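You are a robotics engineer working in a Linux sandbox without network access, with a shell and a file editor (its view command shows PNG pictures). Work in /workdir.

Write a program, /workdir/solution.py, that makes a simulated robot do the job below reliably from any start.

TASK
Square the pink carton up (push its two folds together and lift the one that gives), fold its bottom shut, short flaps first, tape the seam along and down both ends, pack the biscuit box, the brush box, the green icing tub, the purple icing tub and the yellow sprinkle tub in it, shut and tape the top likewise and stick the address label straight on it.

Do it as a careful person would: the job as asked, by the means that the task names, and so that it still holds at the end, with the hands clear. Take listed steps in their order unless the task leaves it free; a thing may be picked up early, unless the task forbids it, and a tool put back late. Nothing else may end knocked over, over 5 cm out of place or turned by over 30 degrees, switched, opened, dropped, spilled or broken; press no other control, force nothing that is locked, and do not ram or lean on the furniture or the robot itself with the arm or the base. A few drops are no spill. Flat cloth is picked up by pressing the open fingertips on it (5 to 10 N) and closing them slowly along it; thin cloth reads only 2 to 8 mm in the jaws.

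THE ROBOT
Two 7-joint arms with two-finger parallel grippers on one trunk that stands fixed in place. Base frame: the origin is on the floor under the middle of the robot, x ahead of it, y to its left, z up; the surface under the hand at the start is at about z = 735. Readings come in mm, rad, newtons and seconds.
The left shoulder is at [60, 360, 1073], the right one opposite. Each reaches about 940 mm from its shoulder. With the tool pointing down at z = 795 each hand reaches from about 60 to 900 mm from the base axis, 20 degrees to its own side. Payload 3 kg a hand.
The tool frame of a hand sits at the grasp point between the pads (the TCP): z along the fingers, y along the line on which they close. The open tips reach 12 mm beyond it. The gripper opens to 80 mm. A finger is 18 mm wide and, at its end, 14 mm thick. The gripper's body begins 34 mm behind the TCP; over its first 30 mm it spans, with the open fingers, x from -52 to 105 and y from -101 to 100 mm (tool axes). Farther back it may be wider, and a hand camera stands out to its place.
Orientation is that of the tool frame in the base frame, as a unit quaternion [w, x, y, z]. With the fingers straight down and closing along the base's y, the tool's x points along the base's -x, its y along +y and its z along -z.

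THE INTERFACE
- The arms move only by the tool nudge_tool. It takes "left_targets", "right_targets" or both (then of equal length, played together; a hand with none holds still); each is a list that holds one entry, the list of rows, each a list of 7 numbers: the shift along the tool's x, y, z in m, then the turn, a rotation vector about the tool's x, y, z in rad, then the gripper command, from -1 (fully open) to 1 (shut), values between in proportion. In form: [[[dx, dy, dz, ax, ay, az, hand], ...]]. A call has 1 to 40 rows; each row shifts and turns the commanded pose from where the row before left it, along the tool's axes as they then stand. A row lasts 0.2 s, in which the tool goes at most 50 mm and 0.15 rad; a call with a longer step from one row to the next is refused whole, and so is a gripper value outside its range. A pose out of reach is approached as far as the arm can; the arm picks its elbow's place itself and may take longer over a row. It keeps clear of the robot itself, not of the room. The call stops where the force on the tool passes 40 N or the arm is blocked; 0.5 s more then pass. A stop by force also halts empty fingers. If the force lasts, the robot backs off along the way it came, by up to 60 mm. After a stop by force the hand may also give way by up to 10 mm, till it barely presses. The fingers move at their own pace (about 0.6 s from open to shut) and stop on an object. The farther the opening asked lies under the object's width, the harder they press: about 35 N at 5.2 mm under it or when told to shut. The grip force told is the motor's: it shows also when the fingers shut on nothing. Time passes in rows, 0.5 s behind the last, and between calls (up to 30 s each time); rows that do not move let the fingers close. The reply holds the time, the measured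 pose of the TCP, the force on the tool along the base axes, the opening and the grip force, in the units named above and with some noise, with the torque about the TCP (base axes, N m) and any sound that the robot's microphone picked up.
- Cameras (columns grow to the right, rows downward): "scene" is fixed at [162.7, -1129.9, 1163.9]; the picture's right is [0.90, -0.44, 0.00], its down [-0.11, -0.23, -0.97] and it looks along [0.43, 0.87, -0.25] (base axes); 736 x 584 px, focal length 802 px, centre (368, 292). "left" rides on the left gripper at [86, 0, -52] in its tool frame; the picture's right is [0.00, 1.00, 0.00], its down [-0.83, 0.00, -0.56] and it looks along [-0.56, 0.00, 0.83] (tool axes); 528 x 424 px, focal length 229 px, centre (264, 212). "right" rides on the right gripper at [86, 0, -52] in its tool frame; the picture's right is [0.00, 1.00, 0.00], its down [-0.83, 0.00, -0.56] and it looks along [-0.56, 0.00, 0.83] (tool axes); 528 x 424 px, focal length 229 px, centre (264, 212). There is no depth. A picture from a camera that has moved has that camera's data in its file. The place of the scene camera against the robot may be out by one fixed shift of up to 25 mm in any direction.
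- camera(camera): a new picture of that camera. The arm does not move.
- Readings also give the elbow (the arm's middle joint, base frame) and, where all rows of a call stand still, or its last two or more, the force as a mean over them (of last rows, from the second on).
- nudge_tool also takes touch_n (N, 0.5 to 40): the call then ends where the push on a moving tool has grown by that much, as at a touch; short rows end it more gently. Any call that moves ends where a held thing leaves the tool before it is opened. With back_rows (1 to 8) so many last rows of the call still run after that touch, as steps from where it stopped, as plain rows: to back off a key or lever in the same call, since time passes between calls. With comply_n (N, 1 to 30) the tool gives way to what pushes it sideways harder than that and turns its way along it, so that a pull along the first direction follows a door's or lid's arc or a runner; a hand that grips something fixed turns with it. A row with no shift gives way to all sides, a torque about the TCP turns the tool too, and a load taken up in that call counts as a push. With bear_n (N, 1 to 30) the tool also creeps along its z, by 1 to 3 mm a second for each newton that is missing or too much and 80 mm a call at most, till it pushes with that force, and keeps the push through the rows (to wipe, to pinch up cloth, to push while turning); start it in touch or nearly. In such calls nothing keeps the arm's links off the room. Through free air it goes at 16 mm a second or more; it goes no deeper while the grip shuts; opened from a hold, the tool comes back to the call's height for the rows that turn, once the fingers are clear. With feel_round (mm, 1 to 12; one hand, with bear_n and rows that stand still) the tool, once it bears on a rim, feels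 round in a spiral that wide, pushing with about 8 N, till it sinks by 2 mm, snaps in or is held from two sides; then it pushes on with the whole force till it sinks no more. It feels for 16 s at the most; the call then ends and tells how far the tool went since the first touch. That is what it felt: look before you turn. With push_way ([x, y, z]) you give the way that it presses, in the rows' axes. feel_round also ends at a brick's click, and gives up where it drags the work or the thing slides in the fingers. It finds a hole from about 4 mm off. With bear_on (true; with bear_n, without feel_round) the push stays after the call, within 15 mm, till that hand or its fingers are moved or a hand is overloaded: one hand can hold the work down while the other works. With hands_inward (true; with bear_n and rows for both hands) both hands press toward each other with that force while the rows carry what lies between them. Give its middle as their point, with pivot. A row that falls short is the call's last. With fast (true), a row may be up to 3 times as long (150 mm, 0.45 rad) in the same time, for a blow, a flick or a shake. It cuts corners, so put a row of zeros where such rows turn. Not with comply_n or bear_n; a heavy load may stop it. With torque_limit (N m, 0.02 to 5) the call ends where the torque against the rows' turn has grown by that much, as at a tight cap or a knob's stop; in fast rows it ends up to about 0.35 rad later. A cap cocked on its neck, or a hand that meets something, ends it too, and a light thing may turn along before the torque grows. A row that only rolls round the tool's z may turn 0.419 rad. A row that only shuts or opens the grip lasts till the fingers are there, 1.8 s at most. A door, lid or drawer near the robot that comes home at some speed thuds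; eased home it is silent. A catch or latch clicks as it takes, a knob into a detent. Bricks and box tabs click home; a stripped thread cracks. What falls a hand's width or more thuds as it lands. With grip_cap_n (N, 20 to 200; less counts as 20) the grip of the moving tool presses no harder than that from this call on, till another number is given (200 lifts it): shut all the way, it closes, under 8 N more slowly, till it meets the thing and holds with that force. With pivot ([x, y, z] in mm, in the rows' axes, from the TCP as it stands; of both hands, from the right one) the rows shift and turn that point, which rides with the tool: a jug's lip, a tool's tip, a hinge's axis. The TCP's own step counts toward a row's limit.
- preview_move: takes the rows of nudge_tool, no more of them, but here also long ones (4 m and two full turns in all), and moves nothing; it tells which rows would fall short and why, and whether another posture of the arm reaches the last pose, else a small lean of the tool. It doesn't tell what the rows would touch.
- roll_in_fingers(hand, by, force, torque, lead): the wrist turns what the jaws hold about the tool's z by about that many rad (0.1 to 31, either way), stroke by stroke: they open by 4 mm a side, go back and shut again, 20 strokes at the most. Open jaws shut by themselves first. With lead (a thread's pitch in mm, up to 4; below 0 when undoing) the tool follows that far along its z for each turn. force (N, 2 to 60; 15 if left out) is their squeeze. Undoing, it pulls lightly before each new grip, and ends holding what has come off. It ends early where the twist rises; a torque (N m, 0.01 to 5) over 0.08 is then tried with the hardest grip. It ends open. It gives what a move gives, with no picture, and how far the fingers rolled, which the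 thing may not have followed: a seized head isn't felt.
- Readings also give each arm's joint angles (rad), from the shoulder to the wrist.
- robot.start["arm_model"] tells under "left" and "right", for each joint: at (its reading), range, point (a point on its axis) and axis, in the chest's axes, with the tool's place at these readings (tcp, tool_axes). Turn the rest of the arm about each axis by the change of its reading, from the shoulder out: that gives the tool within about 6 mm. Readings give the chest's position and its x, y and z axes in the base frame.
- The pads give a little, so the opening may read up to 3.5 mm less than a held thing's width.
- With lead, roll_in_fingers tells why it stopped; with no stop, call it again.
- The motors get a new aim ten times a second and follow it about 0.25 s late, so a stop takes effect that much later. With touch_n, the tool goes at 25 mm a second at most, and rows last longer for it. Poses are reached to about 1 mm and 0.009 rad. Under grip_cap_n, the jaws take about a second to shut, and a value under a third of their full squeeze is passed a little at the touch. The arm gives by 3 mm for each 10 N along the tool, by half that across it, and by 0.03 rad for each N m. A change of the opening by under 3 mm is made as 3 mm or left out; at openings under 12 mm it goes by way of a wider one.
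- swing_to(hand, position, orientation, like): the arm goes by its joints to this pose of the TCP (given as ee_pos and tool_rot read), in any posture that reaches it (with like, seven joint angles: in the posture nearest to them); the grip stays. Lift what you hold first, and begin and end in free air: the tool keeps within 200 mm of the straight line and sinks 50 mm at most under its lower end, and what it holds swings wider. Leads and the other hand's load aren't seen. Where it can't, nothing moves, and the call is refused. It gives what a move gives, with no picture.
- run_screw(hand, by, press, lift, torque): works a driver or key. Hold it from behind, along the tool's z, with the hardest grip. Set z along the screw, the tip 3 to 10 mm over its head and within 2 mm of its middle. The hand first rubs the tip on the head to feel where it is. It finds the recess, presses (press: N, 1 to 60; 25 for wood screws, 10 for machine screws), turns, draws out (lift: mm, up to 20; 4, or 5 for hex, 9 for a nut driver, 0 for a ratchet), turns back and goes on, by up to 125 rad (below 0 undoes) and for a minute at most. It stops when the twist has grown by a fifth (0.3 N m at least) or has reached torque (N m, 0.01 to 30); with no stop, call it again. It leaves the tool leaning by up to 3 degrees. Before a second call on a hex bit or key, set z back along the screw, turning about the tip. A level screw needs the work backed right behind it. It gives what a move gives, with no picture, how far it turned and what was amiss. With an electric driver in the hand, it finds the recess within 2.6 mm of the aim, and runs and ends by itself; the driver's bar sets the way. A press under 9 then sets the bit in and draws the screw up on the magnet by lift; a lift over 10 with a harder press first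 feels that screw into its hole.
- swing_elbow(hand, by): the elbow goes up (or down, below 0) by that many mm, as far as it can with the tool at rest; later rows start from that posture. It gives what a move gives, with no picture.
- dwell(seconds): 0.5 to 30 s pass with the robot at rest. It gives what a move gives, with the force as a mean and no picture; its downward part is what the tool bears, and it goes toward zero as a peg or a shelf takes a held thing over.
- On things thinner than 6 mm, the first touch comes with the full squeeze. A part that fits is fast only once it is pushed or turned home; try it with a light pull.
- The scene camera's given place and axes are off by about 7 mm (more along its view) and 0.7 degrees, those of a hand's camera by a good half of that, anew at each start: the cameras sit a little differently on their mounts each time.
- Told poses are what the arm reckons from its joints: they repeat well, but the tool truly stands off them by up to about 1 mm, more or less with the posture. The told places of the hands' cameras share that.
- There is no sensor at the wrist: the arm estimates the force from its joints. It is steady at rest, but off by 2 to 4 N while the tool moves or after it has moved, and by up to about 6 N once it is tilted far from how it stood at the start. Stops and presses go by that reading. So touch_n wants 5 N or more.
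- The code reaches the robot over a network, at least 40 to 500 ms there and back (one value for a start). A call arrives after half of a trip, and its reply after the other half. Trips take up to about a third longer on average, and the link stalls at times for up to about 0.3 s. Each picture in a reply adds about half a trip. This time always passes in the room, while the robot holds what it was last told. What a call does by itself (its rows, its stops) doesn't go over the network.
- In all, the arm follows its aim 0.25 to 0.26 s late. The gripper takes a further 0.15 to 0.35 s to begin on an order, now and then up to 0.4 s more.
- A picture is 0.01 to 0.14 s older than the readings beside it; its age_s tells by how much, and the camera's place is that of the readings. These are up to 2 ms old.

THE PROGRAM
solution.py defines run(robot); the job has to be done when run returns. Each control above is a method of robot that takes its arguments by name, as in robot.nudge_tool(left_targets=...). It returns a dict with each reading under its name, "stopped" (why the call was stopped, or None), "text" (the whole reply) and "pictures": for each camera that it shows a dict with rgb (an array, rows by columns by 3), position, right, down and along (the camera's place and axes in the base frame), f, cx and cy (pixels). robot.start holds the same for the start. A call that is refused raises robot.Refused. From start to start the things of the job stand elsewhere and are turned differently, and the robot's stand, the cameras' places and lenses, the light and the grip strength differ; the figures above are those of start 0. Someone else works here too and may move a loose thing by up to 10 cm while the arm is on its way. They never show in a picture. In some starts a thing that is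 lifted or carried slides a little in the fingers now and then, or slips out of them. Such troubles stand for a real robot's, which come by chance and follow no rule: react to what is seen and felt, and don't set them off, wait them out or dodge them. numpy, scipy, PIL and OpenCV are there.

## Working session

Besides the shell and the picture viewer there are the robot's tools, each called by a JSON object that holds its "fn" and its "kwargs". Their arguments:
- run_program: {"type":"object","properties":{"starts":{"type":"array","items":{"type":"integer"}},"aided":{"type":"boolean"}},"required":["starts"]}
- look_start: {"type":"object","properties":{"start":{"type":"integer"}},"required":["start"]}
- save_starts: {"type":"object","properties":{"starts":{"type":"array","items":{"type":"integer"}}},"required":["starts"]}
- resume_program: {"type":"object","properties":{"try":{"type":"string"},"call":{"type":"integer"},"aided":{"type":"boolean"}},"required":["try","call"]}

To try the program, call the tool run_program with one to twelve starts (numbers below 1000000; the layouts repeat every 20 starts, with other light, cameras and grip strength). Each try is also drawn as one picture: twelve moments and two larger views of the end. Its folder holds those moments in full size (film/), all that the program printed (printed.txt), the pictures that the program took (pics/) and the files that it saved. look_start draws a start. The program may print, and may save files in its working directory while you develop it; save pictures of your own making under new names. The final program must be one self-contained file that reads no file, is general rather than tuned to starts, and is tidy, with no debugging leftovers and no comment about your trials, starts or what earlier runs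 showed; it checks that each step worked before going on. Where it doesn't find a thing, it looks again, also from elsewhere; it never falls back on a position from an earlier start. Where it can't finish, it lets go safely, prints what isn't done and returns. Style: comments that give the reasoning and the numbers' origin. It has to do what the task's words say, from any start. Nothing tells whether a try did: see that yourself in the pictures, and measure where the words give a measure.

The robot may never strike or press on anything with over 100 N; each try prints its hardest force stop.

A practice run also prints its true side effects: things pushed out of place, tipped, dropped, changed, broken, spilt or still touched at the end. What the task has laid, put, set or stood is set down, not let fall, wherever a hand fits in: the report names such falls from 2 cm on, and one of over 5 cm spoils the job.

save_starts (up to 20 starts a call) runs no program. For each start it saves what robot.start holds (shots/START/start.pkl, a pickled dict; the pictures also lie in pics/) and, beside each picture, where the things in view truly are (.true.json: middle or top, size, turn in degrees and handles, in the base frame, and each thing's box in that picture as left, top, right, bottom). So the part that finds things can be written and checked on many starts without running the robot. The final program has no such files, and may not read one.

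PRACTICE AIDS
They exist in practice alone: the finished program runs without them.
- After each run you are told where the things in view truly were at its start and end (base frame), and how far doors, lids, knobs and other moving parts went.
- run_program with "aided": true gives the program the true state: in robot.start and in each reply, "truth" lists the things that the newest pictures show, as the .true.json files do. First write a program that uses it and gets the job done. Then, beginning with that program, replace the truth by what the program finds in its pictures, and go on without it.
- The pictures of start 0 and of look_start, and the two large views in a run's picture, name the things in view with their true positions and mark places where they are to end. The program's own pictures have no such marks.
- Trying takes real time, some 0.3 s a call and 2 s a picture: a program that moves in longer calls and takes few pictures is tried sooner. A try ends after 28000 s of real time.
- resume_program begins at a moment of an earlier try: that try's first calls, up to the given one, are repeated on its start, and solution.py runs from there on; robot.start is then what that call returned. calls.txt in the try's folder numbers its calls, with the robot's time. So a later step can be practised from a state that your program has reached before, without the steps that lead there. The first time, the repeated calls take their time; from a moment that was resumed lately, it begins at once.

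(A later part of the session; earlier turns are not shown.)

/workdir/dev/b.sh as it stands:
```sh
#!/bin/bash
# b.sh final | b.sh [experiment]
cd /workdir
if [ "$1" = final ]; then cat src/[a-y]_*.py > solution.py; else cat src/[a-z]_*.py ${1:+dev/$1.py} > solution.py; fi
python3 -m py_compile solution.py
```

```bash
cd /workdir && cat src/h_tape.py src/i_pack.py
```

```text
# ---------------------------------------------------------------- taping
# The gun's axes: origin in the middle of the handle, x toward the roller, y toward the blade's side.

GUN_GRIP, GUN_ROLLER, HANDLE_WIDTH = vec(55, 0, 0), vec(235.7, -30.1, 0), 22
GUN_TO_TOOL = rot(Y, -17) @ DOWN       # held near the roll, to spare the grip; the lean keeps the hand's body off it
GUN_BALLS = np.array([[*((vec(x, y, 0) - GUN_GRIP) @ GUN_TO_TOOL), r]
                      for x, y, r in ((-45, 0, 22), (-5, 0, 22), (133, 27, 58), (215, -15, 40))])
NEAR, TOP, FAR = 4, 10, 76             # how far the handle leads on the right end wall, the top and the left end wall


def gun_way(place):
    axes = rot(Z, place[2])
    pose = vec(*place[:2], TABLE + 29) + axes @ GUN_GRIP, axes @ GUN_TO_TOOL
    return [shifted(pose, Z * rise) for rise in (250, 120, 55, 0)]


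def take_gun(b):
    b.ready({'right': gun_way(b.places['tape gun'])}, 50)
    way = close_in(b, 'right', 'tape gun', lambda place: gun_way(place)[1:])
    b.move('right', way[1], shifted(way[2], 30 * Z), step=15)
    if b.move('right', way[2], step=5, still=2, touch_n=10):
        raise Trouble('the fingers meet something beside the handle')
    b.take('right', 'tape gun', HANDLE_WIDTH, GUN_BALLS)
    b.shift('right', 20 * Z, step=4)
    b.shift('right', 230 * Z, step=25)


def gun_slide(b):
    if not b.grips('right', HANDLE_WIDTH):
        b.let_go('right', 50)
        raise Trouble('the tape gun has slipped out of the hand')
    return see_held(b, 'right', 'scene', 'left')


def put_gun_back(b):
    place = b.held['right'].place
    b.ready({'right': gun_way(place)})
    slide = gun_slide(b)
    way = [slid(pose, slide) for pose in gun_way(place)]
    b.move('right', way[1], shifted(way[3], 30 * Z), step=20)
    b.move('right', shifted(way[3], 2 * Z), step=3, still=2, touch_n=12)
    b.let_go('right', 50)
    note(b, 'tape gun', place)
    b.move('right', way[1], step=10)
    b.move('right', way[0])


def rolling(box, along, up, lean, pry=0):
    """The hand's pose with the roller's middle at this place from the top's middle; the handle leads by `lean`.

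    With `pry` the hand is turned on by that much about its grip. The gun then twists in the jaws, which makes a
    soft spring: a straight push of the stiff arm would shove the light carton away.
    """
    x, y = -box.s * sind(lean) - Z * cosd(lean), Z * sind(lean) - box.s * cosd(lean)
    axes = np.column_stack([x, y, np.cross(x, y)])
    return box.top + box.s * along + Z * up + axes @ (GUN_GRIP - GUN_ROLLER), axes @ rot(Z, -pry) @ GUN_TO_TOOL


def taping_balls(box):
    """The hand and the gun where they come lowest, at the left end wall."""
    way = [rolling(box, *place) for place in ((115, -50, FAR), (117, -48, 55), (160, -48, 45))]
    return np.vstack([hand_balls(way, HANDLE_WIDTH), *(np.c_[p + GUN_BALLS[:, :3] @ R.T, GUN_BALLS[:, 3]] for p, R in way)])


class Strip:
    """One strip of tape: up the right end wall, along the seam and down the left end wall.

    The roller's radius is 13 mm, so it touches the top at up = 13 and the end walls at along = 121.
    Tape is heard to rip off the roll once it sticks, and to snap when the blade cuts it.
    """

    COURSE = ((-170, 130, 0), (-150, -50, NEAR), (-118, -50, NEAR, 6), (-118, -10, NEAR, 16), (-118, 20, NEAR),
              (-95, 20, TOP), (10, 13, TOP), (100, 13, TOP), (98, 15, FAR), (125, 0, FAR), (115, -50, FAR),
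              (117, -48, 36), (160, -48, 45), (160, 45, 35))           # in the rough, for choosing postures

    def __init__(self, b):
        self.b, self.slide, self.place = b, np.zeros(3), vec(*self.COURSE[0], 0)

    def course(self, start=0, stop=None):
        return [slid(rolling(self.b.box, *place), self.slide) for place in self.COURSE[start:stop]]

    def go(self, *places, **how):
        """Moves through the places (along, up, lean, pry), turning about the roller on the way."""
        way = []
        for place in places:
            place, last = np.r_[place, 0][:4], self.place
            n = int(np.abs(place - last)[2:].max() / 4) + 1
            way += [slid(rolling(self.b.box, *(last + (place - last) * k / n)), self.slide) for k in range(1, n + 1)]
            self.place = place
        self.b.move('right', *way, **how)

    def press(self, along, up, most):
        """Presses the roller on in steps of 1.5 mm till the tape takes."""
        self.b.heard.clear()
        for _ in range(int(most / 1.5)):
            self.go(self.place + 1.5 * vec(along, up, 0, 0), step=1.5, still=2)
            if self.b.heard['rip']:
                break

    def hold_flaps(self):
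        """The left fingers straddle the seam and press both flaps down, with some 10 N, then lean out of the gun's way."""
        def way_for(box):
            return [tip_pose(box.top + 82 * box.s + (up - 7) * Z, leaning(box.s, lean), 1)
                    for up, lean in ((180, 10), (90, 10), (60, 10), (2, 10), (0, 30), (0, 58))]

        b = self.b
        b.ready({'left': way_for(b.box) + way_for(b.box)[-1:] * 6, 'right': self.course(0, 1) * 6 + self.course(1, 7)},
                80, stay=('right',))
        way = way_for(see_carton(b, 'scene', 'left'))
        b.move('left', *way[1:3])
        b.move('left', way[3], step=4, still=2)
        b.box.flaps.update(far=90, near=90)
        b.move('left', *way[4:], turn=0.08)
        b.jaws('left', 56)

    def up_right_wall(self):
        self.go((-170, 130, 0), (-150, -50, NEAR), step=20)
        self.slide = gun_slide(self.b)
        self.go((-150, -50, NEAR), (-126, -50, NEAR), step=5, still=3)
        for pry in (1, 2, 3, 4, 6):
            self.go((-121, -50, NEAR, pry), step=3, turn=0.03, still=2)
        for up, pry in ((-40, 7), (-30, 8), (-20, 8.5), (-10, 9)):
            self.go((-121, up, NEAR, pry), step=3, still=2)
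        self.go((-123, -10, NEAR), (-126, -8, NEAR), (-124, 20, NEAR), step=4, turn=0.08, still=3)

    def along_seam(self):
        b = self.b
        find_carton(b, look(b, 'scene', 'left'))           # the roller may have pushed it along
        self.go((-100, 20, TOP), step=4, turn=0.08, still=3)
        self.press(0, -1, 12)
        level = self.place[1] - 1
        for along in (-70, -40, 10):
            self.go((along, level, TOP), step=5, still=3)
        b.shift('left', 30 * Z + 20 * b.box.s, step=5)     # by now the tape holds the flaps down
        b.shift('left', 100 * Z + 150 * b.box.s + 100 * X, step=30)
        b.park('left')
        for along in (50, 100):
            self.go((along, level, TOP), step=5, still=3)
        self.go((100, 22, TOP), (98, 24, FAR), step=14, still=3)

    def down_left_wall(self):
        """The left hand bears on the far flap meanwhile, so that the roller has something to press against."""
        b = self.b
        find_carton(b, look(b, 'scene', 'left'))
        box = b.box
        bearing = tip_pose(box.top + 62 * box.f - 10 * box.s - 10 * Z, leaning(box.f * cosd(20) + box.s * sind(20), 20), 1)
        way = [shifted(bearing, 110 * Z + 40 * box.f), shifted(bearing, 25 * Z), bearing]
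        b.ready({'left': way + [bearing] * 4, 'right': self.course(8, 9) * 3 + self.course(9, 13)}, 80, stay=('right',))
        b.move('left', way[1], step=15)
        b.move('left', bearing, step=3, still=2)
        find_carton(b, look(b, 'scene', 'left'))
        self.go((120, 22, FAR), (130, 6, FAR), (130, -7, FAR), step=3, still=3)
        self.press(-1, 0, 18)
        wall = self.place[0]
        for up in (-18, -28, -38, -48):
            self.go((self.place[0] - 0.5, up, FAR), step=3, still=3)
        self.cut(wall - 3)
        self.go((135, -48, 45), (160, -48, 45), step=8, still=3)
        b.move('left', way[0], step=15)
        b.park('left')
        self.go((160, 45, 35), (100, 80, 25), (-190, 130, 0), step=20)

    def cut(self, along):
        """Rocks the gun back about its roller till the blade meets the tape."""
        self.b.heard.clear()
        for lean in (70, 60, 50, 45, 42, 39, 36, 33, 30, 27, 24):
            self.go((along, -48, lean), step=8, still=3)
            if self.b.heard['snap']:
                break

    def lay(self):
        self.b.park('left')
        self.b.ready({'right': self.course()}, alone=True)
        self.hold_flaps()
        self.up_right_wall()
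        self.along_seam()
        self.down_left_wall()


def taped(b):
    """Whether tape is seen all along the seam and down both end walls. Glare may hide it from one of the cameras."""
    b.home()
    views = look(b)
    if not find_carton(b, views):
        raise Trouble('the carton is not seen')
    box, (scene, left, right) = b.box, views
    seam, down = box.top + np.arange(-100, 101, 5)[:, None] * box.s, box.top - np.arange(5, 35, 3)[:, None] * Z
    return all(max(view.share('orange', points)[1] for view in facing) > 0.7 for points, facing in
               ((seam, views), (down - END * box.s, (scene, right)), (down + END * box.s, (left,))))


def seal(b):
    if 'right' in b.held:
        put_gun_back(b)
    if b.box.flaps['far'] > 85 and taped(b):
        return
    take_gun(b)
    Strip(b).lay()
    put_gun_back(b)
    if not taped(b):
        raise Trouble('the tape does not run along the seam and down both ends')


# ---------------------------------------------------------------- packing

# The short flaps are bent far into the carton to make them stay, which leaves the goods only the middle 60 mm
# of its length: three tubs on the floor, the biscuit box across them and the brush box on top. The hand is
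# nearly as long as the opening, so it dips in tilted and leans its camera clear of the rim.
# `bite` is the TCP's height as a thing is taken and `depth` as it is let go, both above the work top: taken by its
# top, a thing hangs as deep into the carton as can be.
Berth = namedtuple('Berth', 'along across bite depth tilt lean')
BERTHS = dict(zip(GOODS, (Berth(-18, 36, 37, 61, 14, 20), Berth(-18, -36, 37, 61, 14, 20), Berth(18, 0, 37, 61, 14, 14),
                          Berth(0, 0, 32, 75, 0, 14), Berth(0, 0, 15, 93, 0, 0))))


def pick_way(name, place, turn):
    pose = vec(*place[:2], TABLE + BERTHS[name].bite), leaning(rot(Z, place[2] + turn) @ X, -BERTHS[name].lean)
    return [shifted(pose, Z * rise) for rise in (240, 45, 0)]


def stow_way(name, box, side):
    berth = BERTHS[name]
    R = rot(np.cross(box.s * (np.sign(berth.along) or 1), Z), berth.tilt) @ leaning(box.f * side, -berth.lean)
    return [(box.foot(up) + berth.along * box.s + berth.across * box.f, R) for up in (265, 165, berth.depth)]


def stow_side(b, name, hand):
    """To which side of the carton the hand's camera is best turned, as (score, side)."""
    sides = [np.sign(BERTHS[name].across)] if BERTHS[name].across else (-1, 1)
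    return max((b.score({hand: stow_way(name, b.box, side)}, alone=True), side) for side in sides)


def picks(b, name, box):
    """Turns at which the hand fits over the thing, as (room, turn), roomiest first."""
    length, width, _, _ = GOODS[name]
    blocks = b.clutter(name) + [(*box.rim[:2], box.yaw, along, across, box.rim[2] + 35, 0)
                                for along, across in ((END + 72, 78), (END, 78 + 72))]        # the splayed flaps
    return sorted(((min(gap_to_blocks(hand_balls(pick_way(name, b.places[name], turn)[2:], width + 18), blocks), 15), turn)
                   for turn in range(0, 360, 15 if length == width else 180)), reverse=True)


def make_way(b):
    """Slides the carton away from the next of the goods where the hand does not fit between."""
    waiting = [name for name in GOODS if name not in b.packed]

    def merit(box):
        passed = [Box(x, y, 90, True) for x, y in ((box.rim[0], b.box.rim[1]), box.rim[:2])]
        if min(gap_to_blocks(footprint(at), b.clutter()) for at in passed) < 8:
            return -np.inf
        rooms = [min(picks(b, name, box)[0][0], 10) for name in waiting]
        return 2 * rooms[0] + sum(rooms) - np.abs(box.rim - b.box.rim).sum() / 25

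    if picks(b, waiting[0], b.box)[0][0] < 8:
        x, y, _ = b.box.rim
        xs = [x, *np.arange(x - 25, max(b.edge + 70, 320), -25)]
        shove(b, max((Box(x, y + dy, 90, True) for x in xs for dy in range(-100, 101, 25)), key=merit))


def fetch(b, name):
    length, width, height, _ = GOODS[name]
    make_way(b)
    choices = []
    for hand in HANDS:
        stowing = stow_side(b, name, hand)[0]
        for room, turn in picks(b, name, b.box)[:16]:
            way = pick_way(name, b.places[name], turn)
            if options := b.options({hand: way}, alone=True):
                swing = np.abs(options[0][1][hand] - b.get(hand, 'joint angles')).max()
                # The leaflet leans back right behind the goods, so the hand should reach little past them.
                past = (hand_balls(way[2:], width + 18) - np.r_[way[2][0], 0]) @ vec(1, 0, -0.5, 1)
                choices.append((min(options[0][0], stowing, 0.3) + room / 30 - swing / 50 - past.max() / 250, hand, turn))
    if not choices:
        raise Trouble(f'the {name} is out of reach')
    _, hand, turn = max(choices)
    b.park(other(hand))
    b.ready({hand: pick_way(name, b.places[name], turn)}, width + 18)
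    way = close_in(b, hand, name, lambda place: pick_way(name, place, turn))
    b.move(hand, way[1])
    if b.move(hand, way[2], step=5, touch_n=8) and b.aim[hand][0][2] > way[2][0][2] + 3:
        raise Trouble(f'the hand meets something above the {name}')
    radius = 0.65 * max(width, height)
    b.take(hand, name, width, np.array([[x * (length - width), 0, BERTHS[name].bite - height / 2, radius] for x in (-0.5, 0, 0.5)]))
    b.move(hand, way[0], step=25)


def stow(b, hand):
    name = b.held[hand].name
    width, side = GOODS[name][1], stow_side(b, name, hand)[1]

    def check():
        if not b.grips(hand, width):
            b.let_go(hand, width + 18)
            raise Trouble(f'the {name} has slipped out of the hand')

    check()
    b.ready({hand: stow_way(name, b.box, side)})
    way = stow_way(name, see_carton(b), side)
    b.move(hand, *way[:2])
    check()
    slide = see_held(b, hand, hand) * vec(1, 0, 0)         # sinking is felt; the lean has to stay as it is
    way = [slid(pose, slide) for pose in way]
    b.move(hand, way[1], shifted(way[2], 50 * Z), step=15)
    if b.move(hand, way[2], step=5, touch_n=7) and b.aim[hand][0][2] > way[2][0][2] + 14:
        raise Trouble(f'the {name} does not go in')
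    b.let_go(hand, width + 8)
    b.move(hand, way[1], step=15)
    b.move(hand, way[0])


def lies_inside(b, name, views):
    """Whether a good part of the thing's top is seen in the carton; walls and shade may hide the rest."""
    length, width, height, colour = GOODS[name]
    berth = BERTHS[name]
    level = b.box.foot(min(berth.depth - berth.bite, 6 if length == width else 99) + height)
    points = level + grid(np.arange(-96, 97, 4), np.arange(-68, 69, 4), 0) @ rot(Z, b.box.yaw).T
    return max(np.prod(view.share(colour, points)) for view in views) * 4 * 4 > 0.15 * length * width


def pack(b, name):
    if not b.held:
        if b.places[name] is not None and name not in b.blocks and lies_inside(b, name, look(b, *HANDS)):
            return b.packed.append(name)
        fetch(b, name)
    hand, = b.held
    stow(b, hand)
    if not lies_inside(b, name, look(b, hand)):
        raise Trouble(f'the {name} is not seen in the carton')
    b.packed.append(name)


def shut_top(b):
    if max(b.box.flaps.values()) < -30:
        shove(b, work_place(b, True))
    shut(b)
```

```bash
cd /workdir && cat src/j_label.py src/k_main.py src/z_dev.py
```

```text
# ---------------------------------------------------------------- the address label

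LABEL_BITE = 17                  # how much of the label's free end the fingers take


def pinching(tip, way, pitch):
    """The left hand's pose that holds the label at this point, running along `way` and down by `pitch`.

    The fingers cross the label at 35 degrees. Straight along it, the wrist would be stretched and could not turn.
    """
    R = frame(way * cosd(pitch) - Z * sind(pitch), np.cross(Z, way)) @ rot(Y, 35)
    return tip - R[:, 2] * TIP, R


def peel_way(place):
    """Gets under the end that overhangs the feeder, lifts that stiff end as the jaws shut, and draws the label off."""
    way = rot(Z, place[2]) @ X
    tip = vec(*place[:2], FEEDER_TOP) - way * (LABEL_LENGTH / 2 - LABEL_BITE)
    return [pinching(tip + Z * up - way * back, way, pitch) for back, up, pitch in
            ((50, 130, 35), (50, 35, 35), (0, 7, 35), (0, 17, 35), (20, 55, 35), (0, 200, 85))]


def label_spot(box, along):
    # As on the leaflet: in the middle of one long flap's length, 33 mm beside the seam.
    return box.top + 33 * box.f + along * box.s


def lay_way(box):
    """The hanging end lands first; the hand then draws back and down, so that the label trails and cannot curl under."""
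    return [pinching(label_spot(box, along) + up * Z, -box.s, pitch) for along, up, pitch in
            ((50, 190, 85), (-10, 120, 55), (-10, 86, 55), (8, 74, 55), (22, 56, 55), (32, 38, 55), (38, 23, 55))]


def press_way(box, along, lean):
    pose = tip_pose(label_spot(box, along), leaning(-box.s, lean), 1 if lean else 0)
    return [shifted(pose, up * Z) for up in (10, -8)]


def press(b, way):
    """Comes down to a touch and 3 mm on, which is some 10 N."""
    b.move('right', way[0], step=20)
    b.move('right', way[1], touch_n=6)
    b.shift('right', -3 * Z, still=3)


def peel(b):
    b.park('right')
    b.ready({'left': peel_way(b.places['label']) + lay_way(b.box)}, 50)
    close_in(b, 'left', 'label', lambda place: peel_way(place)[:3])
    way = peel_way(b.places['label'])
    b.move('left', way[1])
    b.move('left', way[2], step=6, still=1)
    b.jaws('left', 14)
    b.move('left', way[3], step=4, still=4, jaws=0)
    b.held['left'] = Hold('label', b.places['label'], way[3])
    b.move('left', way[4], step=6)
    b.move('left', way[5], lay_way(b.box)[0], step=25)


def lay_label(b):
    """The right hand pins the label's far end before the left one lets go; it would else follow the fingers."""
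    way = lay_way(b.box)
    if b.score({'left': way}, stay=('left',), alone=True) < 0.03:
        b.ready({'left': way})                             # the long way here has brought a joint near its end
    watch = shifted(press_way(b.box, -45, 35)[0], 130 * Z - 70 * b.box.s)
    b.ready({'left': way + way[-1:], 'right': [watch] * len(way) + press_way(b.box, -25, 35)[1:]}, 36, stay=('left',))
    box = see_carton(b, 'scene', 'right')
    way = lay_way(box)
    b.move('left', *way[:2], step=15)
    b.move('left', *way[2:], step=5)
    first, second = (press_way(box, along, 35) for along in (-45, -25))
    press(b, first)
    b.move('right', first[0])
    press(b, second)
    b.let_go('left', 8)
    b.move('left', pinching(label_spot(box, 65) + 40 * Z, -box.s, 55), step=3)
    b.shift('left', 150 * Z + 100 * box.s)
    b.move('right', second[0])


def rub_label(b):
    b.park('left')
    for along in (-8, 18, 44, -40):
        way = press_way(b.box, along, 0)
        press(b, way)
        b.move('right', way[0])
    b.shift('right', 150 * Z)


def label_on_top(b):
    """The label's (x, y, yaw) on the carton, or None."""
    b.home()
    views, guess = look(b), vec(*label_spot(b.box, 0)[:2], b.box.yaw)
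    guesses = [guess + np.r_[along * b.box.s[:2], 0] for along in (0, -25, 25)]
    return best_fit(views[1:], label_shape(b.box.top[2]), guesses, vec(30, 30, 20), 0.5)


def stick_label(b):
    if b.held or label_on_top(b) is None:
        if not b.held:
            peel(b)
        lay_label(b)
    else:
        b.ready({'right': [shifted(press_way(b.box, 0, 0)[0], 150 * Z), *press_way(b.box, 0, 0)]}, 36)
    rub_label(b)
    place = label_on_top(b)
    if place is None:
        raise Trouble('the label is not seen on the carton')
    if abs(place[2] - b.box.yaw) > 10:
        print(f'The label is {abs(place[2] - b.box.yaw):.0f} degrees off straight.')


# ---------------------------------------------------------------- the job

STEPS = (('finding the things', survey), ('squaring the carton up', square_up), ('standing it bottom up', upend),
         ('folding the bottom shut', shut), ('taping the bottom', seal), ('turning the carton over', turn_over),
         ('opening its top out', open_out), *((f'packing the {name}', partial(pack, name=name)) for name in GOODS),
         ('folding the top shut', shut_top), ('taping the top', seal), ('sticking the label on', stick_label))
TRIES = 4                        # each step looks at how things stand and does only what is still missing


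def withdraw(b):
    """Lifts the hands straight up out of whatever they are in, the higher one first."""
    b.aim = {hand: b.pose(hand) for hand in HANDS}
    clear = max([TABLE + 200] + [block[5] + 70 for block in b.blocks.get('carton', [])])
    for hand in sorted(HANDS, key=lambda hand: -b.aim[hand][0][2]):
        rise = clear + 130 * (hand in b.held) - b.aim[hand][0][2]
        if rise > 0:
            try:
                b.shift(hand, rise * Z, step=15)
            except Trouble:
                pass                                       # as high as it goes; the swing from here checks its way


def give_up(b):
    """Sets down what is still held, where it was taken, and rests the hands."""
    for hand, (name, _, grip) in list(b.held.items()):
        if name == 'tape gun':
            put_gun_back(b)
        else:
            b.ready({hand: [shifted(grip, 200 * Z), grip]})
            b.move(hand, shifted(grip, 30 * Z), step=20)
            b.move(hand, grip, step=5, touch_n=7)
            b.let_go(hand, min(b.get(hand, 'grip_width') + 16, 80))
            b.shift(hand, 200 * Z, step=20)
    b.home()


def carry_out(b, words, step):
    for tried in range(TRIES):
        try:
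            if tried and step is not survey and not b.held:
                survey(b)
            step(b)
            return True
        except Trouble as trouble:
            print(f'While {words}: {trouble}.')
            withdraw(b)
    return False


def run(robot):
    b = Bot(robot)
    for k, (words, step) in enumerate(STEPS):
        if not carry_out(b, words, step):
            print('Not done: ' + ', '.join(words for words, _ in STEPS[k:]) + '.')
            try:
                give_up(b)
            except Trouble as trouble:
                print(f'While clearing the hands: {trouble}.')
            return
    print('The carton is packed, taped and labelled.')


# ---- development only
import json, time, traceback
np.set_printoptions(precision=1, suppress=True, linewidth=200)
_LOG = open('log.txt', 'w'); _LOOKS = open('looks.jsonl', 'w')
def debug(*a):
    _LOG.write(' '.join(str(x) for x in a) + '\n'); _LOG.flush()
_print = print
def print(*a): _print(*a, f'[#{_B.n} t={_B.reading["t"]:.0f}]'); debug('PRINT', *a)
def _wrap(owner, name):
    def deco(new):
        old = owner[name] if isinstance(owner, dict) else getattr(owner, name)
        f = lambda *a, **k: new(old, *a, **k)
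        owner.__setitem__(name, f) if isinstance(owner, dict) else setattr(owner, name, f)
    return deco
G = globals()
@_wrap(Bot, '__init__')
def _(old, self, robot):
    global _B
    old(self, robot); self.truth = {}; self.n = 0; self.step = ''; _B = self
@_wrap(Bot, 'call')
def _(old, b, control, **kw):
    try: rep = old(b, control, **kw)
    except Trouble as e:
        debug('   >>', str(e)[:200]); raise
    b.n += 1
    for t in rep.get('truth') or []: b.truth[t['name']] = t
    if control != 'camera':
        hs = [h for h in HANDS if h + '_targets' in kw or kw.get('hand') == h]
        where = '<'.join(f.name for f in traceback.extract_stack()[::-1] if f.name not in ('_', '<lambda>', 'call', 'go', 'move', 'shift', 'run', 'carry_out', '<genexpr>', 'swing'))
        debug(f"#{b.n} {b.reading['t']:.0f}s", '<'.join(where.split('<')[:2]), *(f"{h[0].upper()}{b.get(h,'ee_pos').round().astype(int)} F{b.get(h,'contact_force').round().astype(int)} w{b.get(h,'grip_width')}" for h in hs))
    for l in rep['text'].split('\n'):
        if not any(l.startswith(k) for k in ('t:', 'left_', 'right_', 'chest', 'left joints', 'right joints', 'taken', 'hardest press', 'stops so far')): debug('   >>', l[:300])
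    return rep
@_wrap(Bot, 'route')
def _(old, b, hand, *a):
    gap, route = old(b, hand, *a)
    if gap < 12: debug('   route', hand, len(route), round(gap))
    return gap, route
@_wrap(Bot, 'ready')
def _(old, b, ways, jaws=None, **k):
    s = b.score(ways, **k)
    if s < 0.12: debug('   ready score', round(s, 2))
    return old(b, ways, jaws, **k)
@_wrap(G, 'look')
def _(old, b, *cams, **k):
    b.truth = {}; V = old(b, *cams, **k)
    _LOOKS.write(json.dumps({'n': b.n, 'kind': traceback.extract_stack()[-3].name, 'step': b.step, 'cams': cams or CAMERAS, 'truth': b.truth, 'mounts': b.mounts,
                             'reading': {k: v for k, v in b.reading.items() if k.startswith(('left_', 'right_')) or k == 't'}}, default=lambda a: np.asarray(a).tolist()) + '\n'); _LOOKS.flush()
    return V
_FITS = []
@_wrap(G, 'fit')
def _(old, *a, **k):
    r = old(*a, **k); _FITS.append(f'{r[1]:.2f}/{r[2]}'); return r
def _fits():
    s = ' '.join(_FITS); _FITS.clear(); return s
def true_carton(T, standing):
    th = ([T[n]['now'] for n in T if n.endswith(('left wall', 'right wall'))] + [180 - T[n]['now'] for n in T if n.endswith('back wall')] + [np.nan])[0]
    if 'pink carton' not in T: return None
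    c = T['pink carton']; a = vec(cosd(c['yaw']), sind(c['yaw']), 0)
    if not standing: return vec(*(vec(*c['centre']) - 105 * a)[:2], c['yaw'], th)
    up = c['centre'][2] < 845; t0 = 90 if np.isnan(th) else th; n = np.cross(Z, a) * (-1 if up else 1)
    C = vec(*c['centre']) + n * (1.5 + 75 * sind(t0)) + a * 75 * cosd(t0); box = Box(C[0], C[1], c['yaw'], up, 0, [np.nan] * 4)
    for name, t in T.items():
        if name.endswith('top flap' if up else 'bottom flap'):
            d = vec(*t['pivot']) - box.rim
            box.flaps[('left' if d @ box.s > 0 else 'right') if abs(d @ box.s) > 50 else ('far' if d @ box.f > 0 else 'near')] = t['now']
    box.skew = (90 - th) * np.sign((a @ box.s) * (n @ box.f)); return box.numbers()
@_wrap(G, 'find_carton')
def _(old, b, views):
    ok = old(b, views); t = true_carton(b.truth, bool(b.box)); x = (b.box or b.tube).numbers() if ok else None
    e = None if t is None or x is None else x - t
    debug(f'   #{b.n} carton', x if x is None else x.round(), _fits(), *([] if e is None else ['err', e[:4], 'true', t[4:].round(), 'BAD' * bool(np.abs(e[:2]).max() > 3 and b.lessons)])); return ok
@_wrap(G, 'find')
def _(old, b, name, views):
    ok = old(b, name, views); t = b.truth.get({'tape gun': 'red tape gun', 'label': 'address label'}.get(name, name)); e = []
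    if ok and t:
        e = b.places[name] - vec(*t.get('handles', [t['centre']])[0][:2], t['yaw'] + 90 * (name == 'label')); e[2] = wrap(e[2], 180) * (not name.endswith('tub')); e = ['err', e, 'BAD' * bool(np.abs(e).max() > (3 if len(views) < 3 else 5))]
    debug(f'   #{b.n} find', name, b.places[name].round() if ok else None, _fits(), *e); return ok
@_wrap(G, 'see_held')
def _(old, b, hand, *c):
    s = old(b, hand, *c); name, place, grip = b.held[hand]; t = b.truth.get({'tape gun': 'red tape gun'}.get(name, name)); p, R = b.pose(hand); e = []
    if t: e = ['true', grip[1].T @ (vec(*place[:2], TABLE + (GOODS[name][2] / 2 if name in GOODS else 29)) - grip[0]) - R.T @ (vec(*t.get('handles', [t['centre']])[0]) - p)]
    debug(f'   #{b.n} held', name, s, _fits(), *e); return s
@_wrap(G, 'lies_inside')
def _(old, b, name, views):
    ok = old(b, name, views); t = b.truth.get(name); box = b.box
    debug(f'   #{b.n} inside', name, ok, *([vec((vec(*t['centre']) - box.rim) @ box.s, (vec(*t['centre']) - box.rim) @ box.f, t['centre'][2]).round(), 'tilt', t['tilt']] if t else [])); return ok
for _n in ('taped', 'label_on_top', 'work_place'):
    @_wrap(G, _n)
    def _(old, b, *a, _n=_n):
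        r = old(b, *a); debug(f'   #{b.n}', _n, r.numbers()[:2] if isinstance(r, Box) else r, _fits())
        if _n == 'label_on_top' and r is not None: d = vec(*r[:2], 0) - b.box.foot(-TABLE); print('label at', vec(d @ b.box.s, d @ b.box.f, r[2] - b.box.yaw))
        return r
@_wrap(G, 'learn_mounts')
def _(old, b, views):
    try: old(b, views)
    finally: debug('   mounts', b.mounts, _fits())
@_wrap(G, 'carry_out')
def _(old, b, words, step):
    b.step = words; debug('=====', words, b.n, b.reading['t'], 'cpu', round(time.process_time()))
    try: return old(b, words, step)
    except Exception:
        debug(traceback.format_exc()); raise
```

```bash
cd /workdir && dev/b.sh && cat dev/last.sh
```

```text
#!/bin/bash
d=$(ls -d /workdir/runs/*/ | tail -1); echo $d; cut -c1-${1:-260} $d/log.txt
```

{"fn": "run_program", "kwargs": {"starts": [1,3], "aided": true}}

```text
start 1: the program ran to its end; ended at 773 s after 467 calls; force stops 2, the hardest at 52 N; side effects: none; picture: runs/073_start1/film.png
truly, at the start (base frame, mm): pink carton middle [438.0, 55.0, 737.0], turned -83.0 degrees; biscuit box middle [682.0, 77.0, 752.0], turned 6.0 degrees; pink carton inside top [394.0, 49.0, 813.0], turned -83.0 degrees; brush box middle [627.0, 212.0, 745.0], turned 7.0 degrees; green icing tub middle [692.0, -3.0, 753.0], turned 65.0 degrees; purple icing tub middle [405.0, 297.0, 753.0], turned -7.0 degrees; yellow sprinkle tub middle [390.0, 446.0, 753.0], turned 109.0 degrees; address label middle [575.0, 345.0, 810.0], turned -108.0 degrees; label feeder middle [600.0, 337.0, 772.0], turned -108.0 degrees; pink carton back top flap middle [545.0, -82.0, 746.0], turned to 0.0 degrees (shut 90.0, open 0.0); pink carton front top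 flap middle [526.0, 66.0, 737.0], turned to 0.0 degrees (shut 90.0, open 0.0); pink carton back wall middle [457.0, -94.0, 746.0], turned to 178.0 degrees (shut 90.0, open 0.0); pink carton left top flap middle [518.0, 96.0, 743.0], turned to 0.0 degrees (shut 90.0, open 0.0); pink carton right wall middle [461.0, -124.0, 739.0], turned to 2.0 degrees (shut 90.0, open 0.0); pink carton left wall middle [434.0, 85.0, 743.0], turned to 2.0 degrees (shut 90.0, open 0.0); red tape gun middle [519.0, -265.0, 764.0], turned 13.0 degrees
truly, at the end (base frame, mm): pink carton middle [538.0, -67.0, 787.0], turned -92.0 degrees; biscuit box middle [470.0, -67.0, 795.0], turned -2.0 degrees; pink carton inside top [461.0, -65.0, 743.0], turned -92.0 degrees; brush box middle [627.0, 212.0, 745.0], turned 7.0 degrees; green icing tub middle [499.0, -100.0, 760.0], turned -159.0 degrees; purple icing tub middle [425.0, -93.0, 760.0], turned -156.0 degrees; address label middle [575.0, 345.0, 810.0], turned -108.0 degrees; pink carton right top flap middle [458.0, -210.0, 846.0], turned to -71.3 degrees (shut 90.0, open 0.0); pink carton left top flap middle [464.0, 76.0, 846.0], turned to -71.9 degrees (shut 90.0, open 0.0); pink carton right wall middle [458.0, -174.0, 787.0], turned to 88.3 degrees (shut 90.0, open 0.0); pink carton front top flap middle [574.0, -68.0, 851.0], turned to -69.5 degrees (shut 90.0, open 0.0); red tape gun middle [517.0, -275.0, 764.0], turned 18.0 degrees; label feeder middle [600.0, 337.0, 772.0], turned -108.0 degrees; pink carton back top flap middle [348.0, -66.0, 850.0], turned to -71.8 degrees (shut 90.0, open 0.0); pink carton right bottom flap middle [458.0, -136.0, 741.0], turned to 89.9 degrees (shut 90.0, open 0.0); pink carton back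 wall middle [384.0, -67.0, 787.0], turned to 91.7 degrees (shut 90.0, open 0.0)
truly, parts that move: pink carton back top flap turns from 90 (shut) to 0 (open) degrees: 0 at the start, -124.9 to 1.3 on the way, -71.8 at the end; pink carton front top flap turns from 90 (shut) to 0 (open) degrees: 0 at the start, -121.5 to 0.6 on the way, -69.5 at the end; pink carton back wall turns from 90 (shut) to 0 (open) degrees: 178 at the start, 45 to 178 on the way, 91.7 at the end; pink carton left top flap turns from 90 (shut) to 0 (open) degrees: 0 at the start, -125.3 to 0 on the way, -71.9 at the end; pink carton right wall turns from 90 (shut) to 0 (open) degrees: 2 at the start, 2 to 135 on the way, 88.3 at the end; pink carton left wall turns from 90 (shut) to 0 (open) degrees: 2 at the start, 2 to 135 on the way, 88.3 at the end; pink carton back bottom flap turns from 90 (shut) to 0 (open) degrees: 0 at the start, -99.4 to 90.4 on the way, 90.2 at the end; pink carton right bottom flap turns from 90 (shut) to 0 (open) degrees: -0 at the start, -0 to 154.1 on the way, 89.9 at the end
While standing it bottom up: stopped in row 8 (right hand): the force on the tool passed its limit at 40 N (the readings are from after the stop); the commanded pose is now the measured one. [#55 t=86]
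While standing it bottom up: stopped in row 8 (right hand): the force on the tool passed its limit at 52 N (the readings are from after the stop); the commanded pose is now the measured one. [#76 t=122]
While packing the brush box: the hand meets something above the brush box. [#406 t=699]
While packing the brush box: the hand meets something above the brush box. [#424 t=722]
While packing the brush box: the hand meets something above the brush box. [#442 t=744]
While packing the brush box: the hand meets something above the brush box. [#460 t=766]
Not done: packing the brush box, folding the top shut, taping the top, sticking the label on. [#461 t=769]

start 3: the program ran to its end; ended at 941 s after 517 calls; force stops 1, the hardest at 42 N; side effects: parcel gun is still touched; picture: runs/073_start3/film.png
truly, at the start (base frame, mm): biscuit box middle [783.0, 119.0, 752.0], turned 71.0 degrees; pink carton inside top [532.0, 60.0, 813.0], turned -108.0 degrees; brush box middle [743.0, -155.0, 745.0], turned -101.0 degrees; green icing tub middle [659.0, -251.0, 753.0], turned -113.0 degrees; purple icing tub middle [682.0, 390.0, 753.0], turned -175.0 degrees; yellow sprinkle tub middle [530.0, 249.0, 753.0], turned 26.0 degrees; address label middle [728.0, 268.0, 810.0], turned -99.0 degrees; pink carton back wall middle [529.0, -96.0, 746.0], turned to 178.0 degrees (shut 90.0, open 0.0); pink carton back top flap middle [614.0, -123.0, 746.0], turned to 0.0 degrees (shut 90.0, open 0.0); pink carton right wall middle [520.0, -125.0, 739.0], turned to 2.0 degrees (shut 90.0, open 0.0); pink carton right top flap middle [601.0, -150.0, 739.0], turned to -0.0 degrees (shut 90.0, open 0.0); pink carton back bottom flap middle [445.0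, -69.0, 746.0], turned to 0.0 degrees (shut 90.0, open 0.0); pink carton right bottom flap middle [439.0, -99.0, 739.0], turned to -0.0 degrees (shut 90.0, open 0.0); red tape gun middle [611.0, -379.0, 764.0], turned 4.0 degrees; pink carton front top flap middle [659.0, 20.0, 737.0], turned to 0.0 degrees (shut 90.0, open 0.0); pink carton left bottom flap middle [503.0, 101.0, 743.0], turned to 0.0 degrees (shut 90.0, open 0.0)
truly, at the end (base frame, mm): pink carton middle [500.0, 204.0, 787.0], turned -64.0 degrees; brush box middle [435.0, 167.0, 822.0], turned 27.0 degrees; address label middle [728.0, 268.0, 810.0], turned -99.0 degrees; pink carton front top flap middle [482.0, 194.0, 870.0], turned to 32.8 degrees (shut 90.0, open 0.0); red tape gun middle [422.0, 194.0, 1072.0], turned -78.0 degrees; pink carton right top flap middle [462.0, 105.0, 832.0], turned to 92.5 degrees (shut 90.0, open 0.0); pink carton back top flap middle [383.0, 141.0, 870.0], turned to 33.1 degrees (shut 90.0, open 0.0); pink carton left top flap middle [403.0, 230.0, 831.0], turned to 94.1 degrees (shut 90.0, open 0.0); pink carton right wall middle [480.0, 72.0, 787.0], turned to 88.1 degrees (shut 90.0, open 0.0); pink carton left wall middle [385.0, 263.0, 787.0], turned to 88.1 degrees (shut 90.0, open 0.0); pink carton back wall middle [364.0, 131.0, 787.0], turned to 91.9 degrees (shut 90.0, open 0.0); pink carton right bottom flap middle [462.0, 105.0, 740.0], turned to 89.7 degrees (shut 90.0, open 0.0); pink carton back bottom flap middle [399.0, 148.0, 737.0], turned to 90.0 degrees (shut 90.0, open 0.0); label feeder middle [754.0, 264.0, 772.0], turned -99.0 degrees
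truly, parts that move: pink carton back wall turns from 90 (shut) to 0 (open) degrees: 178 at the start, 45 to 178 on the way, 91.9 at the end; pink carton back top flap turns from 90 (shut) to 0 (open) degrees: 0 at the start, -125.6 to 90.4 on the way, 33.1 at the end; pink carton right wall turns from 90 (shut) to 0 (open) degrees: 2 at the start, 2 to 135 on the way, 88.1 at the end; pink carton right top flap turns from 90 (shut) to 0 (open) degrees: -0 at the start, -123.1 to 154 on the way, 92.5 at the end; pink carton back bottom flap turns from 90 (shut) to 0 (open) degrees: 0 at the start, -100.2 to 90.4 on the way, 90 at the end; pink carton right bottom flap turns from 90 (shut) to 0 (open) degrees: -0 at the start, -0 to 152.3 on the way, 89.7 at the end; pink carton front top flap turns from 90 (shut) to 0 (open) degrees: 0 at the start, -122.1 to 82.6 on the way, 32.8 at the end; pink carton left bottom flap turns from 90 (shut) to 0 (open) degrees: 0 at the start, 0 to 152.4 on the way, 89.7 at the end
While taping the top: stopped in row 7 (left hand): the force on the tool passed its limit at 42 N (the readings are from after the stop); the commanded pose is now the measured one. [#486 t=929]
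While taping the top: the arms find no way to their places. [#488 t=933]
While taping the top: the arms find no way to their places. [#489 t=936]
While taping the top: the arms find no way to their places. [#489 t=936]
Not done: taping the top, sticking the label on. [#489 t=936]
While clearing the hands: the arms find no way to their places. [#489 t=936]
```

```bash
cd /workdir; sed -n 1,135p runs/073_start1/log.txt | cut -c1-220
```

```text
===== finding the things 0 0.0 cpu 0
#1 1s ready<rest L[ 480  300 1140] F[ 0  2 -1] w79.9
#2 4s ready<rest R[ 480 -300 1140] F[2 0 0] w79.9
   #5 carton [429. 158. -82.  12.] 0.31/127 err [ 3.4 -1.4  0.5 10.4] true [] 
#6 6s ready<survey L[ 432  170 1040] F[0 0 1] w79.9
#7 8s ready<survey R[ 432 -209 1040] F[-1 -1  2] w79.9
#10 12s ready<survey L[ 542  171 1010] F[-1  1  0] w79.9
#11 15s ready<survey R[ 542 -209 1010] F[ 0 -2  0] w79.9
   mounts {'scene': array([ 4. , 23.4,  0.5, -0.6,  0.2,  0.6]), 'left': array([ 0.4, -1.6,  1.6,  0.4, -0.3,  0.2]), 'right': array([-0.8, -5.7,  0.8,  0.1, -0.4,  0.4])} 0.95/1073
   #13 find green icing tub [693.  -5.  -1.] 0.91/249 err [ 0.9 -1.7 -0. ] 
   #13 find purple icing tub [405. 297.  -2.] 0.82/129 err [ 0.2 -0.   0. ] 
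   #13 find yellow sprinkle tub [391. 447.   1.] 0.88/111 err [0.9 1.4 0. ] 
   #13 find biscuit box [680.  75.   6.] 0.86/185 err [-1.5 -2.2 -0.1] 
   #13 find brush box [629. 210.   6.] 1.00/200 err [ 1.6 -1.6 -0.8] 
   #13 find tape gun [ 431. -305.   13.] 0.69/442 0.69/442 0.08/13 err [-0.6 -1.4  0.3] 
   #13 find label [576. 343. -18.] 0.96/169 err [ 1.4 -2.   0.1] 
===== squaring the carton up 13 15.3 cpu 4
#14 20s ready<make_room R[448 -20 953] F[-1  0  0] w79.9
#15 22s make_room<open_tube R[448 -20 773] F[-1 -1  2] w79.9
#16 24s make_room<open_tube R[447 -20 760] F[0 0 1] w79.9
   >> stopped in row 6 (right hand): the force on the tool changed by as much as was asked; the commanded pose now lies on the row's line, as far along as the tool got
#17 26s make_room<open_tube R[448  -6 759] F[ 2 -1  3] w79.9
#18 27s make_room<open_tube R[448  -7 953] F[0 0 0] w79.9
#19 29s ready<rest L[ 479  300 1140] F[ 2  1 -2] w79.9
#20 31s ready<rest R[ 480 -300 1140] F[1 1 0] w79.9
   #23 carton [434. 168. -85.   2.] 0.87/391 err [ 1.  -1.2 -0.5  0.2] true [] 
   #26 carton [434. 168. -85.   2.] 0.87/386 err [ 0.9 -1.3 -0.5  0.2] true [] 
#27 34s jaws<open_tube L[ 480  300 1140] F[ 0  1 -1] w49.9
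#28 35s jaws<open_tube R[ 480 -300 1140] F[1 0 0] w79.9
#29 38s ready<open_tube L[432 188 919] F[0 0 1] w49.9
#30 39s ready<open_tube R[ 460 -160  931] F[ 0 -1  0] w79.9
   #33 carton [434. 168. -85.   2.] 0.91/501 err [ 1.5 -1.5 -0.4  0.1] true [] 
#34 42s open_tube<square_up L[433 187 800] F[ 1  1 -1] w49.9 R[ 460 -160  811] F[0 0 2] w79.9
   #37 carton [435. 168. -85.   2.] 0.77/337 err [ 1.8 -1.3 -0.4  0.2] true [] 
#38 44s open_tube<square_up L[433 187 750] F[1 0 1] w49.9 R[ 461 -160  760] F[ 0 -1  1] w79.9
#39 52s open_tube<square_up L[440 133 758] F[-4 18 15] w49.9 R[ 457 -100  900] F[ -1 -16   8] w79.9
#40 55s open_tube<square_up L[438 142 753] F[ 0 12  8] w49.9 R[455 -72 902] F[ 1 -8 10] w79.9
#41 58s open_tube<square_up L[432 197 950] F[-1 -1 -2] w49.9 R[455 -72 903] F[ 0 -2 10] w79.9
#42 62s open_tube<square_up L[432 197 950] F[ 0  0 -2] w49.9 R[446  22 862] F[ 0 -1  4] w79.9
#43 67s dwell<open_tube
#44 71s open_tube<square_up L[432 197 950] F[ 0  0 -2] w49.9 R[454 -81 903] F[1 1 4] w79.9
#45 73s open_tube<square_up L[432 197 950] F[ 0  0 -2] w49.9 R[456 -91 994] F[ 1 -1 -1] w79.9
   #48 carton [442.  84. -86.  90.] 0.67/333 0.67/333 0.67/333 0.22/107 0.93/457 err [ 2.1 -0.4 -0.8  0.3] true [] 
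===== standing it bottom up 48 72.9 cpu 7
   #48 work_place [460. -45.] 
#49 77s ready<roll_carton L[432 197 950] F[ 0  0 -2] w19.9 R[456 -91 994] F[ 1 -1 -1] w20.4
#50 80s ready<roll_carton L[ 417  148 1040] F[-1 -3  0] w19.9
#51 83s ready<roll_carton R[ 442 -193 1040] F[-2  2  1] w20.4
   #54 carton [440.  85. -85.  90.] 0.90/472 0.92/488 err [ 0.3  0.3 -0.4  0. ] true [] 
#55 86s roll_carton<upend L[417 115 867] F[-1 -2  0] w19.9 R[ 439 -160  867] F[-1  2  1] w20.4
   >> stopped in row 8 (right hand): the force on the tool passed its limit at 40 N (the readings are from after the stop); the commanded pose is now the measured one
PRINT While standing it bottom up: stopped in row 8 (right hand): the force on the tool passed its limit at 40 N (the readings are from after the stop); the commanded pose is now the measured one.
#56 88s withdraw< R[ 437 -159  962] F[-1 -1  2] w20.4
#57 90s withdraw< L[417 116 961] F[-1 -3  0] w19.9
#58 93s ready<rest L[ 480  300 1140] F[ 0  1 -3] w19.9
#59 96s ready<rest R[ 480 -300 1140] F[ 1 -1  0] w20.4
   #62 carton [441.  84. -85.  90.] 0.92/378 0.93/384 err [ 1.5 -0.3 -0.5  0.1] true [] 
   #62 find green icing tub [692.  -4.  -1.] 0.81/96 err [ 0.3 -1.  -0. ] 
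   #62 find purple icing tub [405. 296.  -2.] 0.49/36 0.49/36 err [ 0.4 -0.7  0. ] 
   #62 find yellow sprinkle tub [391. 447.   3.] 0.96/72 err [1.  1.1 0. ] 
   #62 find biscuit box None 0.48/44 0.44/16 0.48/44 0.25/15
   #62 find brush box None 0.38/36 0.38/36 0.38/36 0.22/20
   #62 find tape gun [ 428. -312.   16.] 0.81/223 err [-1.  -3.4  0.3] 
   #62 find label None 0.54/36 0.47/14 0.30/21 0.54/36
#63 100s ready<survey L[ 430  169 1110] F[1 2 0] w19.9
#64 102s ready<survey R[ 430 -210 1110] F[ 0  0 -1] w20.4
   #66 find biscuit box None 0.57/82 0.36/13 0.56/81 0.38/13
   #66 find brush box [627. 210.   7.] 0.48/71 0.48/71 0.50/74 0.50/73 err [ 0.4 -1.6 -0.4] 
   #66 find label [576. 343. -18.] 0.72/87 0.72/87 0.40/17 0.34/32 err [ 1.3 -2.3  0.5] 
#67 106s ready<survey L[ 540  169 1080] F[ 0  0 -1] w19.9
#68 109s ready<survey R[ 540 -210 1080] F[-1  0  1] w20.4
   #70 find biscuit box [682.  76.   6.] 0.63/144 0.63/144 0.36/20 0.31/17 err [-0.1 -1.3  0.3] 
   #70 work_place [460. -45.] 
#71 115s ready<roll_carton L[ 416  148 1040] F[-2 -2  0] w19.9
#72 119s ready<roll_carton R[ 444 -193 1040] F[-1  2  0] w20.4
   #75 carton [440.  85. -85.  90.] 0.93/483 0.92/486 err [ 0.3  0.3 -0.4  0. ] true [] 
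#76 122s roll_carton<upend L[417 115 864] F[ 0 -4  1] w19.9 R[ 440 -158  864] F[-1  1  1] w20.4
   >> stopped in row 8 (right hand): the force on the tool passed its limit at 52 N (the readings are from after the stop); the commanded pose is now the measured one
PRINT While standing it bottom up: stopped in row 8 (right hand): the force on the tool passed its limit at 52 N (the readings are from after the stop); the commanded pose is now the measured one.
#77 124s withdraw< L[417 115 962] F[-1 -2  0] w19.9
#78 126s withdraw< R[ 439 -158  962] F[-1  1  1] w20.4
#79 129s ready<rest L[ 480  300 1140] F[ 0  0 -2] w19.9
#80 132s ready<rest R[ 480 -301 1140] F[-1  1  0] w20.4
   #83 carton [442.  84. -85.  90.] 0.93/383 0.94/386 err [ 1.7 -0.7 -0.4  0.1] true [] 
   #83 find green icing tub [693.  -4.  -1.] 0.80/96 err [ 0.7 -1.3 -0. ] 
   #83 find purple icing tub [405. 296.  -2.] 0.49/36 0.49/36 err [ 0.3 -1.1  0. ] 
   #83 find yellow sprinkle tub [391. 446.   2.] 0.97/72 err [0.8 0.5 0. ] 
   #83 find biscuit box None 0.47/43 0.30/16 0.50/17 0.47/43
   #83 find brush box None 0.36/35 0.36/35 0.39/37 0.22/20
   #83 find tape gun [ 430. -318.   17.] 0.80/221 err [-0.8 -3.1  0.1] 
   #83 find label None 0.56/38 0.48/15 0.18/9 0.56/38
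#84 136s ready<survey L[ 430  169 1110] F[ 1  2 -1] w19.9
#85 138s ready<survey R[ 430 -211 1110] F[ 0 -1  0] w20.4
   #87 find biscuit box None 0.58/83 0.58/83 0.30/16 0.43/15
   #87 find brush box [628. 211.   7.] 0.51/76 0.51/76 0.51/76 0.48/70 err [ 0.6 -1.4 -0.5] 
   #87 find label [576. 343. -17.] 0.73/87 0.73/87 0.41/18 0.38/35 err [ 0.8 -2.1  0.5] 
#88 142s ready<survey L[ 540  168 1080] F[-1  0 -2] w19.9
#89 145s ready<survey R[ 540 -211 1080] F[-1 -1  1] w20.4
   #91 find biscuit box None 0.62/141 0.62/141 0.33/18 0.31/17
#92 148s ready<survey L[ 580  229 1170] F[ 0  0 -2] w19.9
#93 150s ready<survey R[ 580 -272 1170] F[0 0 0] w20.4
   #95 find biscuit box [682.  75.   6.] 0.67/194 0.67/194 0.32/26 0.28/22 err [-0.1 -1.8  0.1] 
   #95 work_place [460. -45.] 
#96 155s ready<roll_carton L[ 417  147 1040] F[ 0 -4  0] w19.9
#97 158s ready<roll_carton R[ 444 -193 1040] F[-2  1  1] w20.4
   #100 carton [440.  85. -85.  90.] 0.92/486 0.92/487 err [ 0.3  0.3 -0.3  0. ] true [] 
#101 161s roll_carton<upend L[417 111 851] F[ 0 -3  0] w19.9 R[ 440 -157  850] F[-1  1  0] w20.4
#102 163s roll_carton<upend L[419  98 864] F[-3 11 -1] w19.7 R[ 439 -143  864] F[  0 -13   0] w20.6
#103 169s roll_carton<upend L[497  77 895] F[-2  8  2] w19.9 R[ 498 -167  895] F[ -2 -10   0] w20.4
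#104 171s roll_carton<upend L[496  90 883] F[-1 -4 -1] w19.9 R[ 496 -181  882] F[-1  1  0] w20.4
#105 173s roll_carton<upend L[ 497  128 1097] F[-2 -3 -1] w19.9 R[ 497 -219 1096] F[ 0 -2  1] w20.4
   #108 carton [460. -46.  90.  -1.  -1.  -1.   1.  -0.] 0.90/514 err [ 0.2 -0.7  0.5  0.2] true [ 0. -0.  0.  0.] 
===== folding the bottom shut 108 173.1 cpu 19
#109 175s ready<begin L[ 496  128 1097] F[-2 -3  0] w79.7 R[ 497 -218 1096] F[-2 -1  0] w79.9
#110 178s ready<begin L[ 480  300 1140] F[ 0  0 -1] w79.7
#111 182s ready<begin L[ 570   53 1044] F[-1  1 -1] w79.7
#112 185s ready<begin R[ 350 -144 1045] F[1 0 0] w79.9
   #115 carton [460. -46.  90.   0.   0.   4.  -0.   1.] 0.90/578 err [ 0.4 -1.6  0.5  0.7] true [ 0. -0.  0.  0.] 
#116 188s begin<splay L[520  -8 986] F[1 1 1] w79.7 R[400 -85 984] F[-1 -2 -1] w79.9
#117 193s splay<shut L[588  -7 917] F[1 0 4] w79.7 R[332 -86 916] F[-1 -1  4] w79.9
#118 197s splay<shut L[ 566   -7 1102] F[ 0  1 -1] w79.7 R[ 353  -86 1101] F[ 1 -1  0] w79.9
   #121 carton [459. -46.  91.  -1.   0.   1. -51. -51.] 0.85/667 err [ 0.6 -0.3  0.6  0.2] true [  0.  -0. -50. -51.] 
#122 199s ready<begin L[ 566   -7 1102] F[ 0  1 -1] w49.7 R[ 353  -86 1101] F[0 0 0] w49.9
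#123 201s ready<begin L[ 457  152 1041] F[ 0 -1  1] w49.7
#124 206s ready<begin R[ 460 -241 1041] F[0 0 2] w49.9
   #127 carton [459. -45.  91.  -1.   4.   2. -51. -52.] 0.97/553 err [ 0.6  0.8  0.7 -0.2] true [  0.  -0. -50. -51.] 
#128 208s begin<fold_short L[458  88 981] F[ 0 -1  0] w49.7 R[ 461 -180  981] F[ 0 -1  0] w49.9
#129 213s fold_short<shut L[458  27 966] F[0 1 4] w49.7 R[ 460 -117  966] F[-1 -2  3] w49.9
   #132 carton [459. -46.  92.  -1.  44.  46. -50. -52.] 0.82/484 err [ 0.1 -1.6 -0.2  0.1] true [ 45.  46. -50. -51.] 
#133 218s fold_short<shut L[457  32 887] F[ 0 -5  5] w49.7 R[ 462 -125  887] F[0 7 8] w49.9
#134 226s dwell<fold_short
#135 231s fold_short<shut L[ 457   12 1042] F[ 0  0 -2] w49.7 R[ 460 -105 1043] F[ 0 -1 -1] w49.9
#136 232s ready<begin L[ 457   12 1042] F[ 0  0 -2] w79.7 R[ 460 -105 1043] F[ 0 -1  0] w79.9
#137 235s ready<begin L[ 480  300 1140] F[2 0 0] w79.7
#138 239s ready<begin L[ 618   56 1066] F[-1  2  0] w79.7
```

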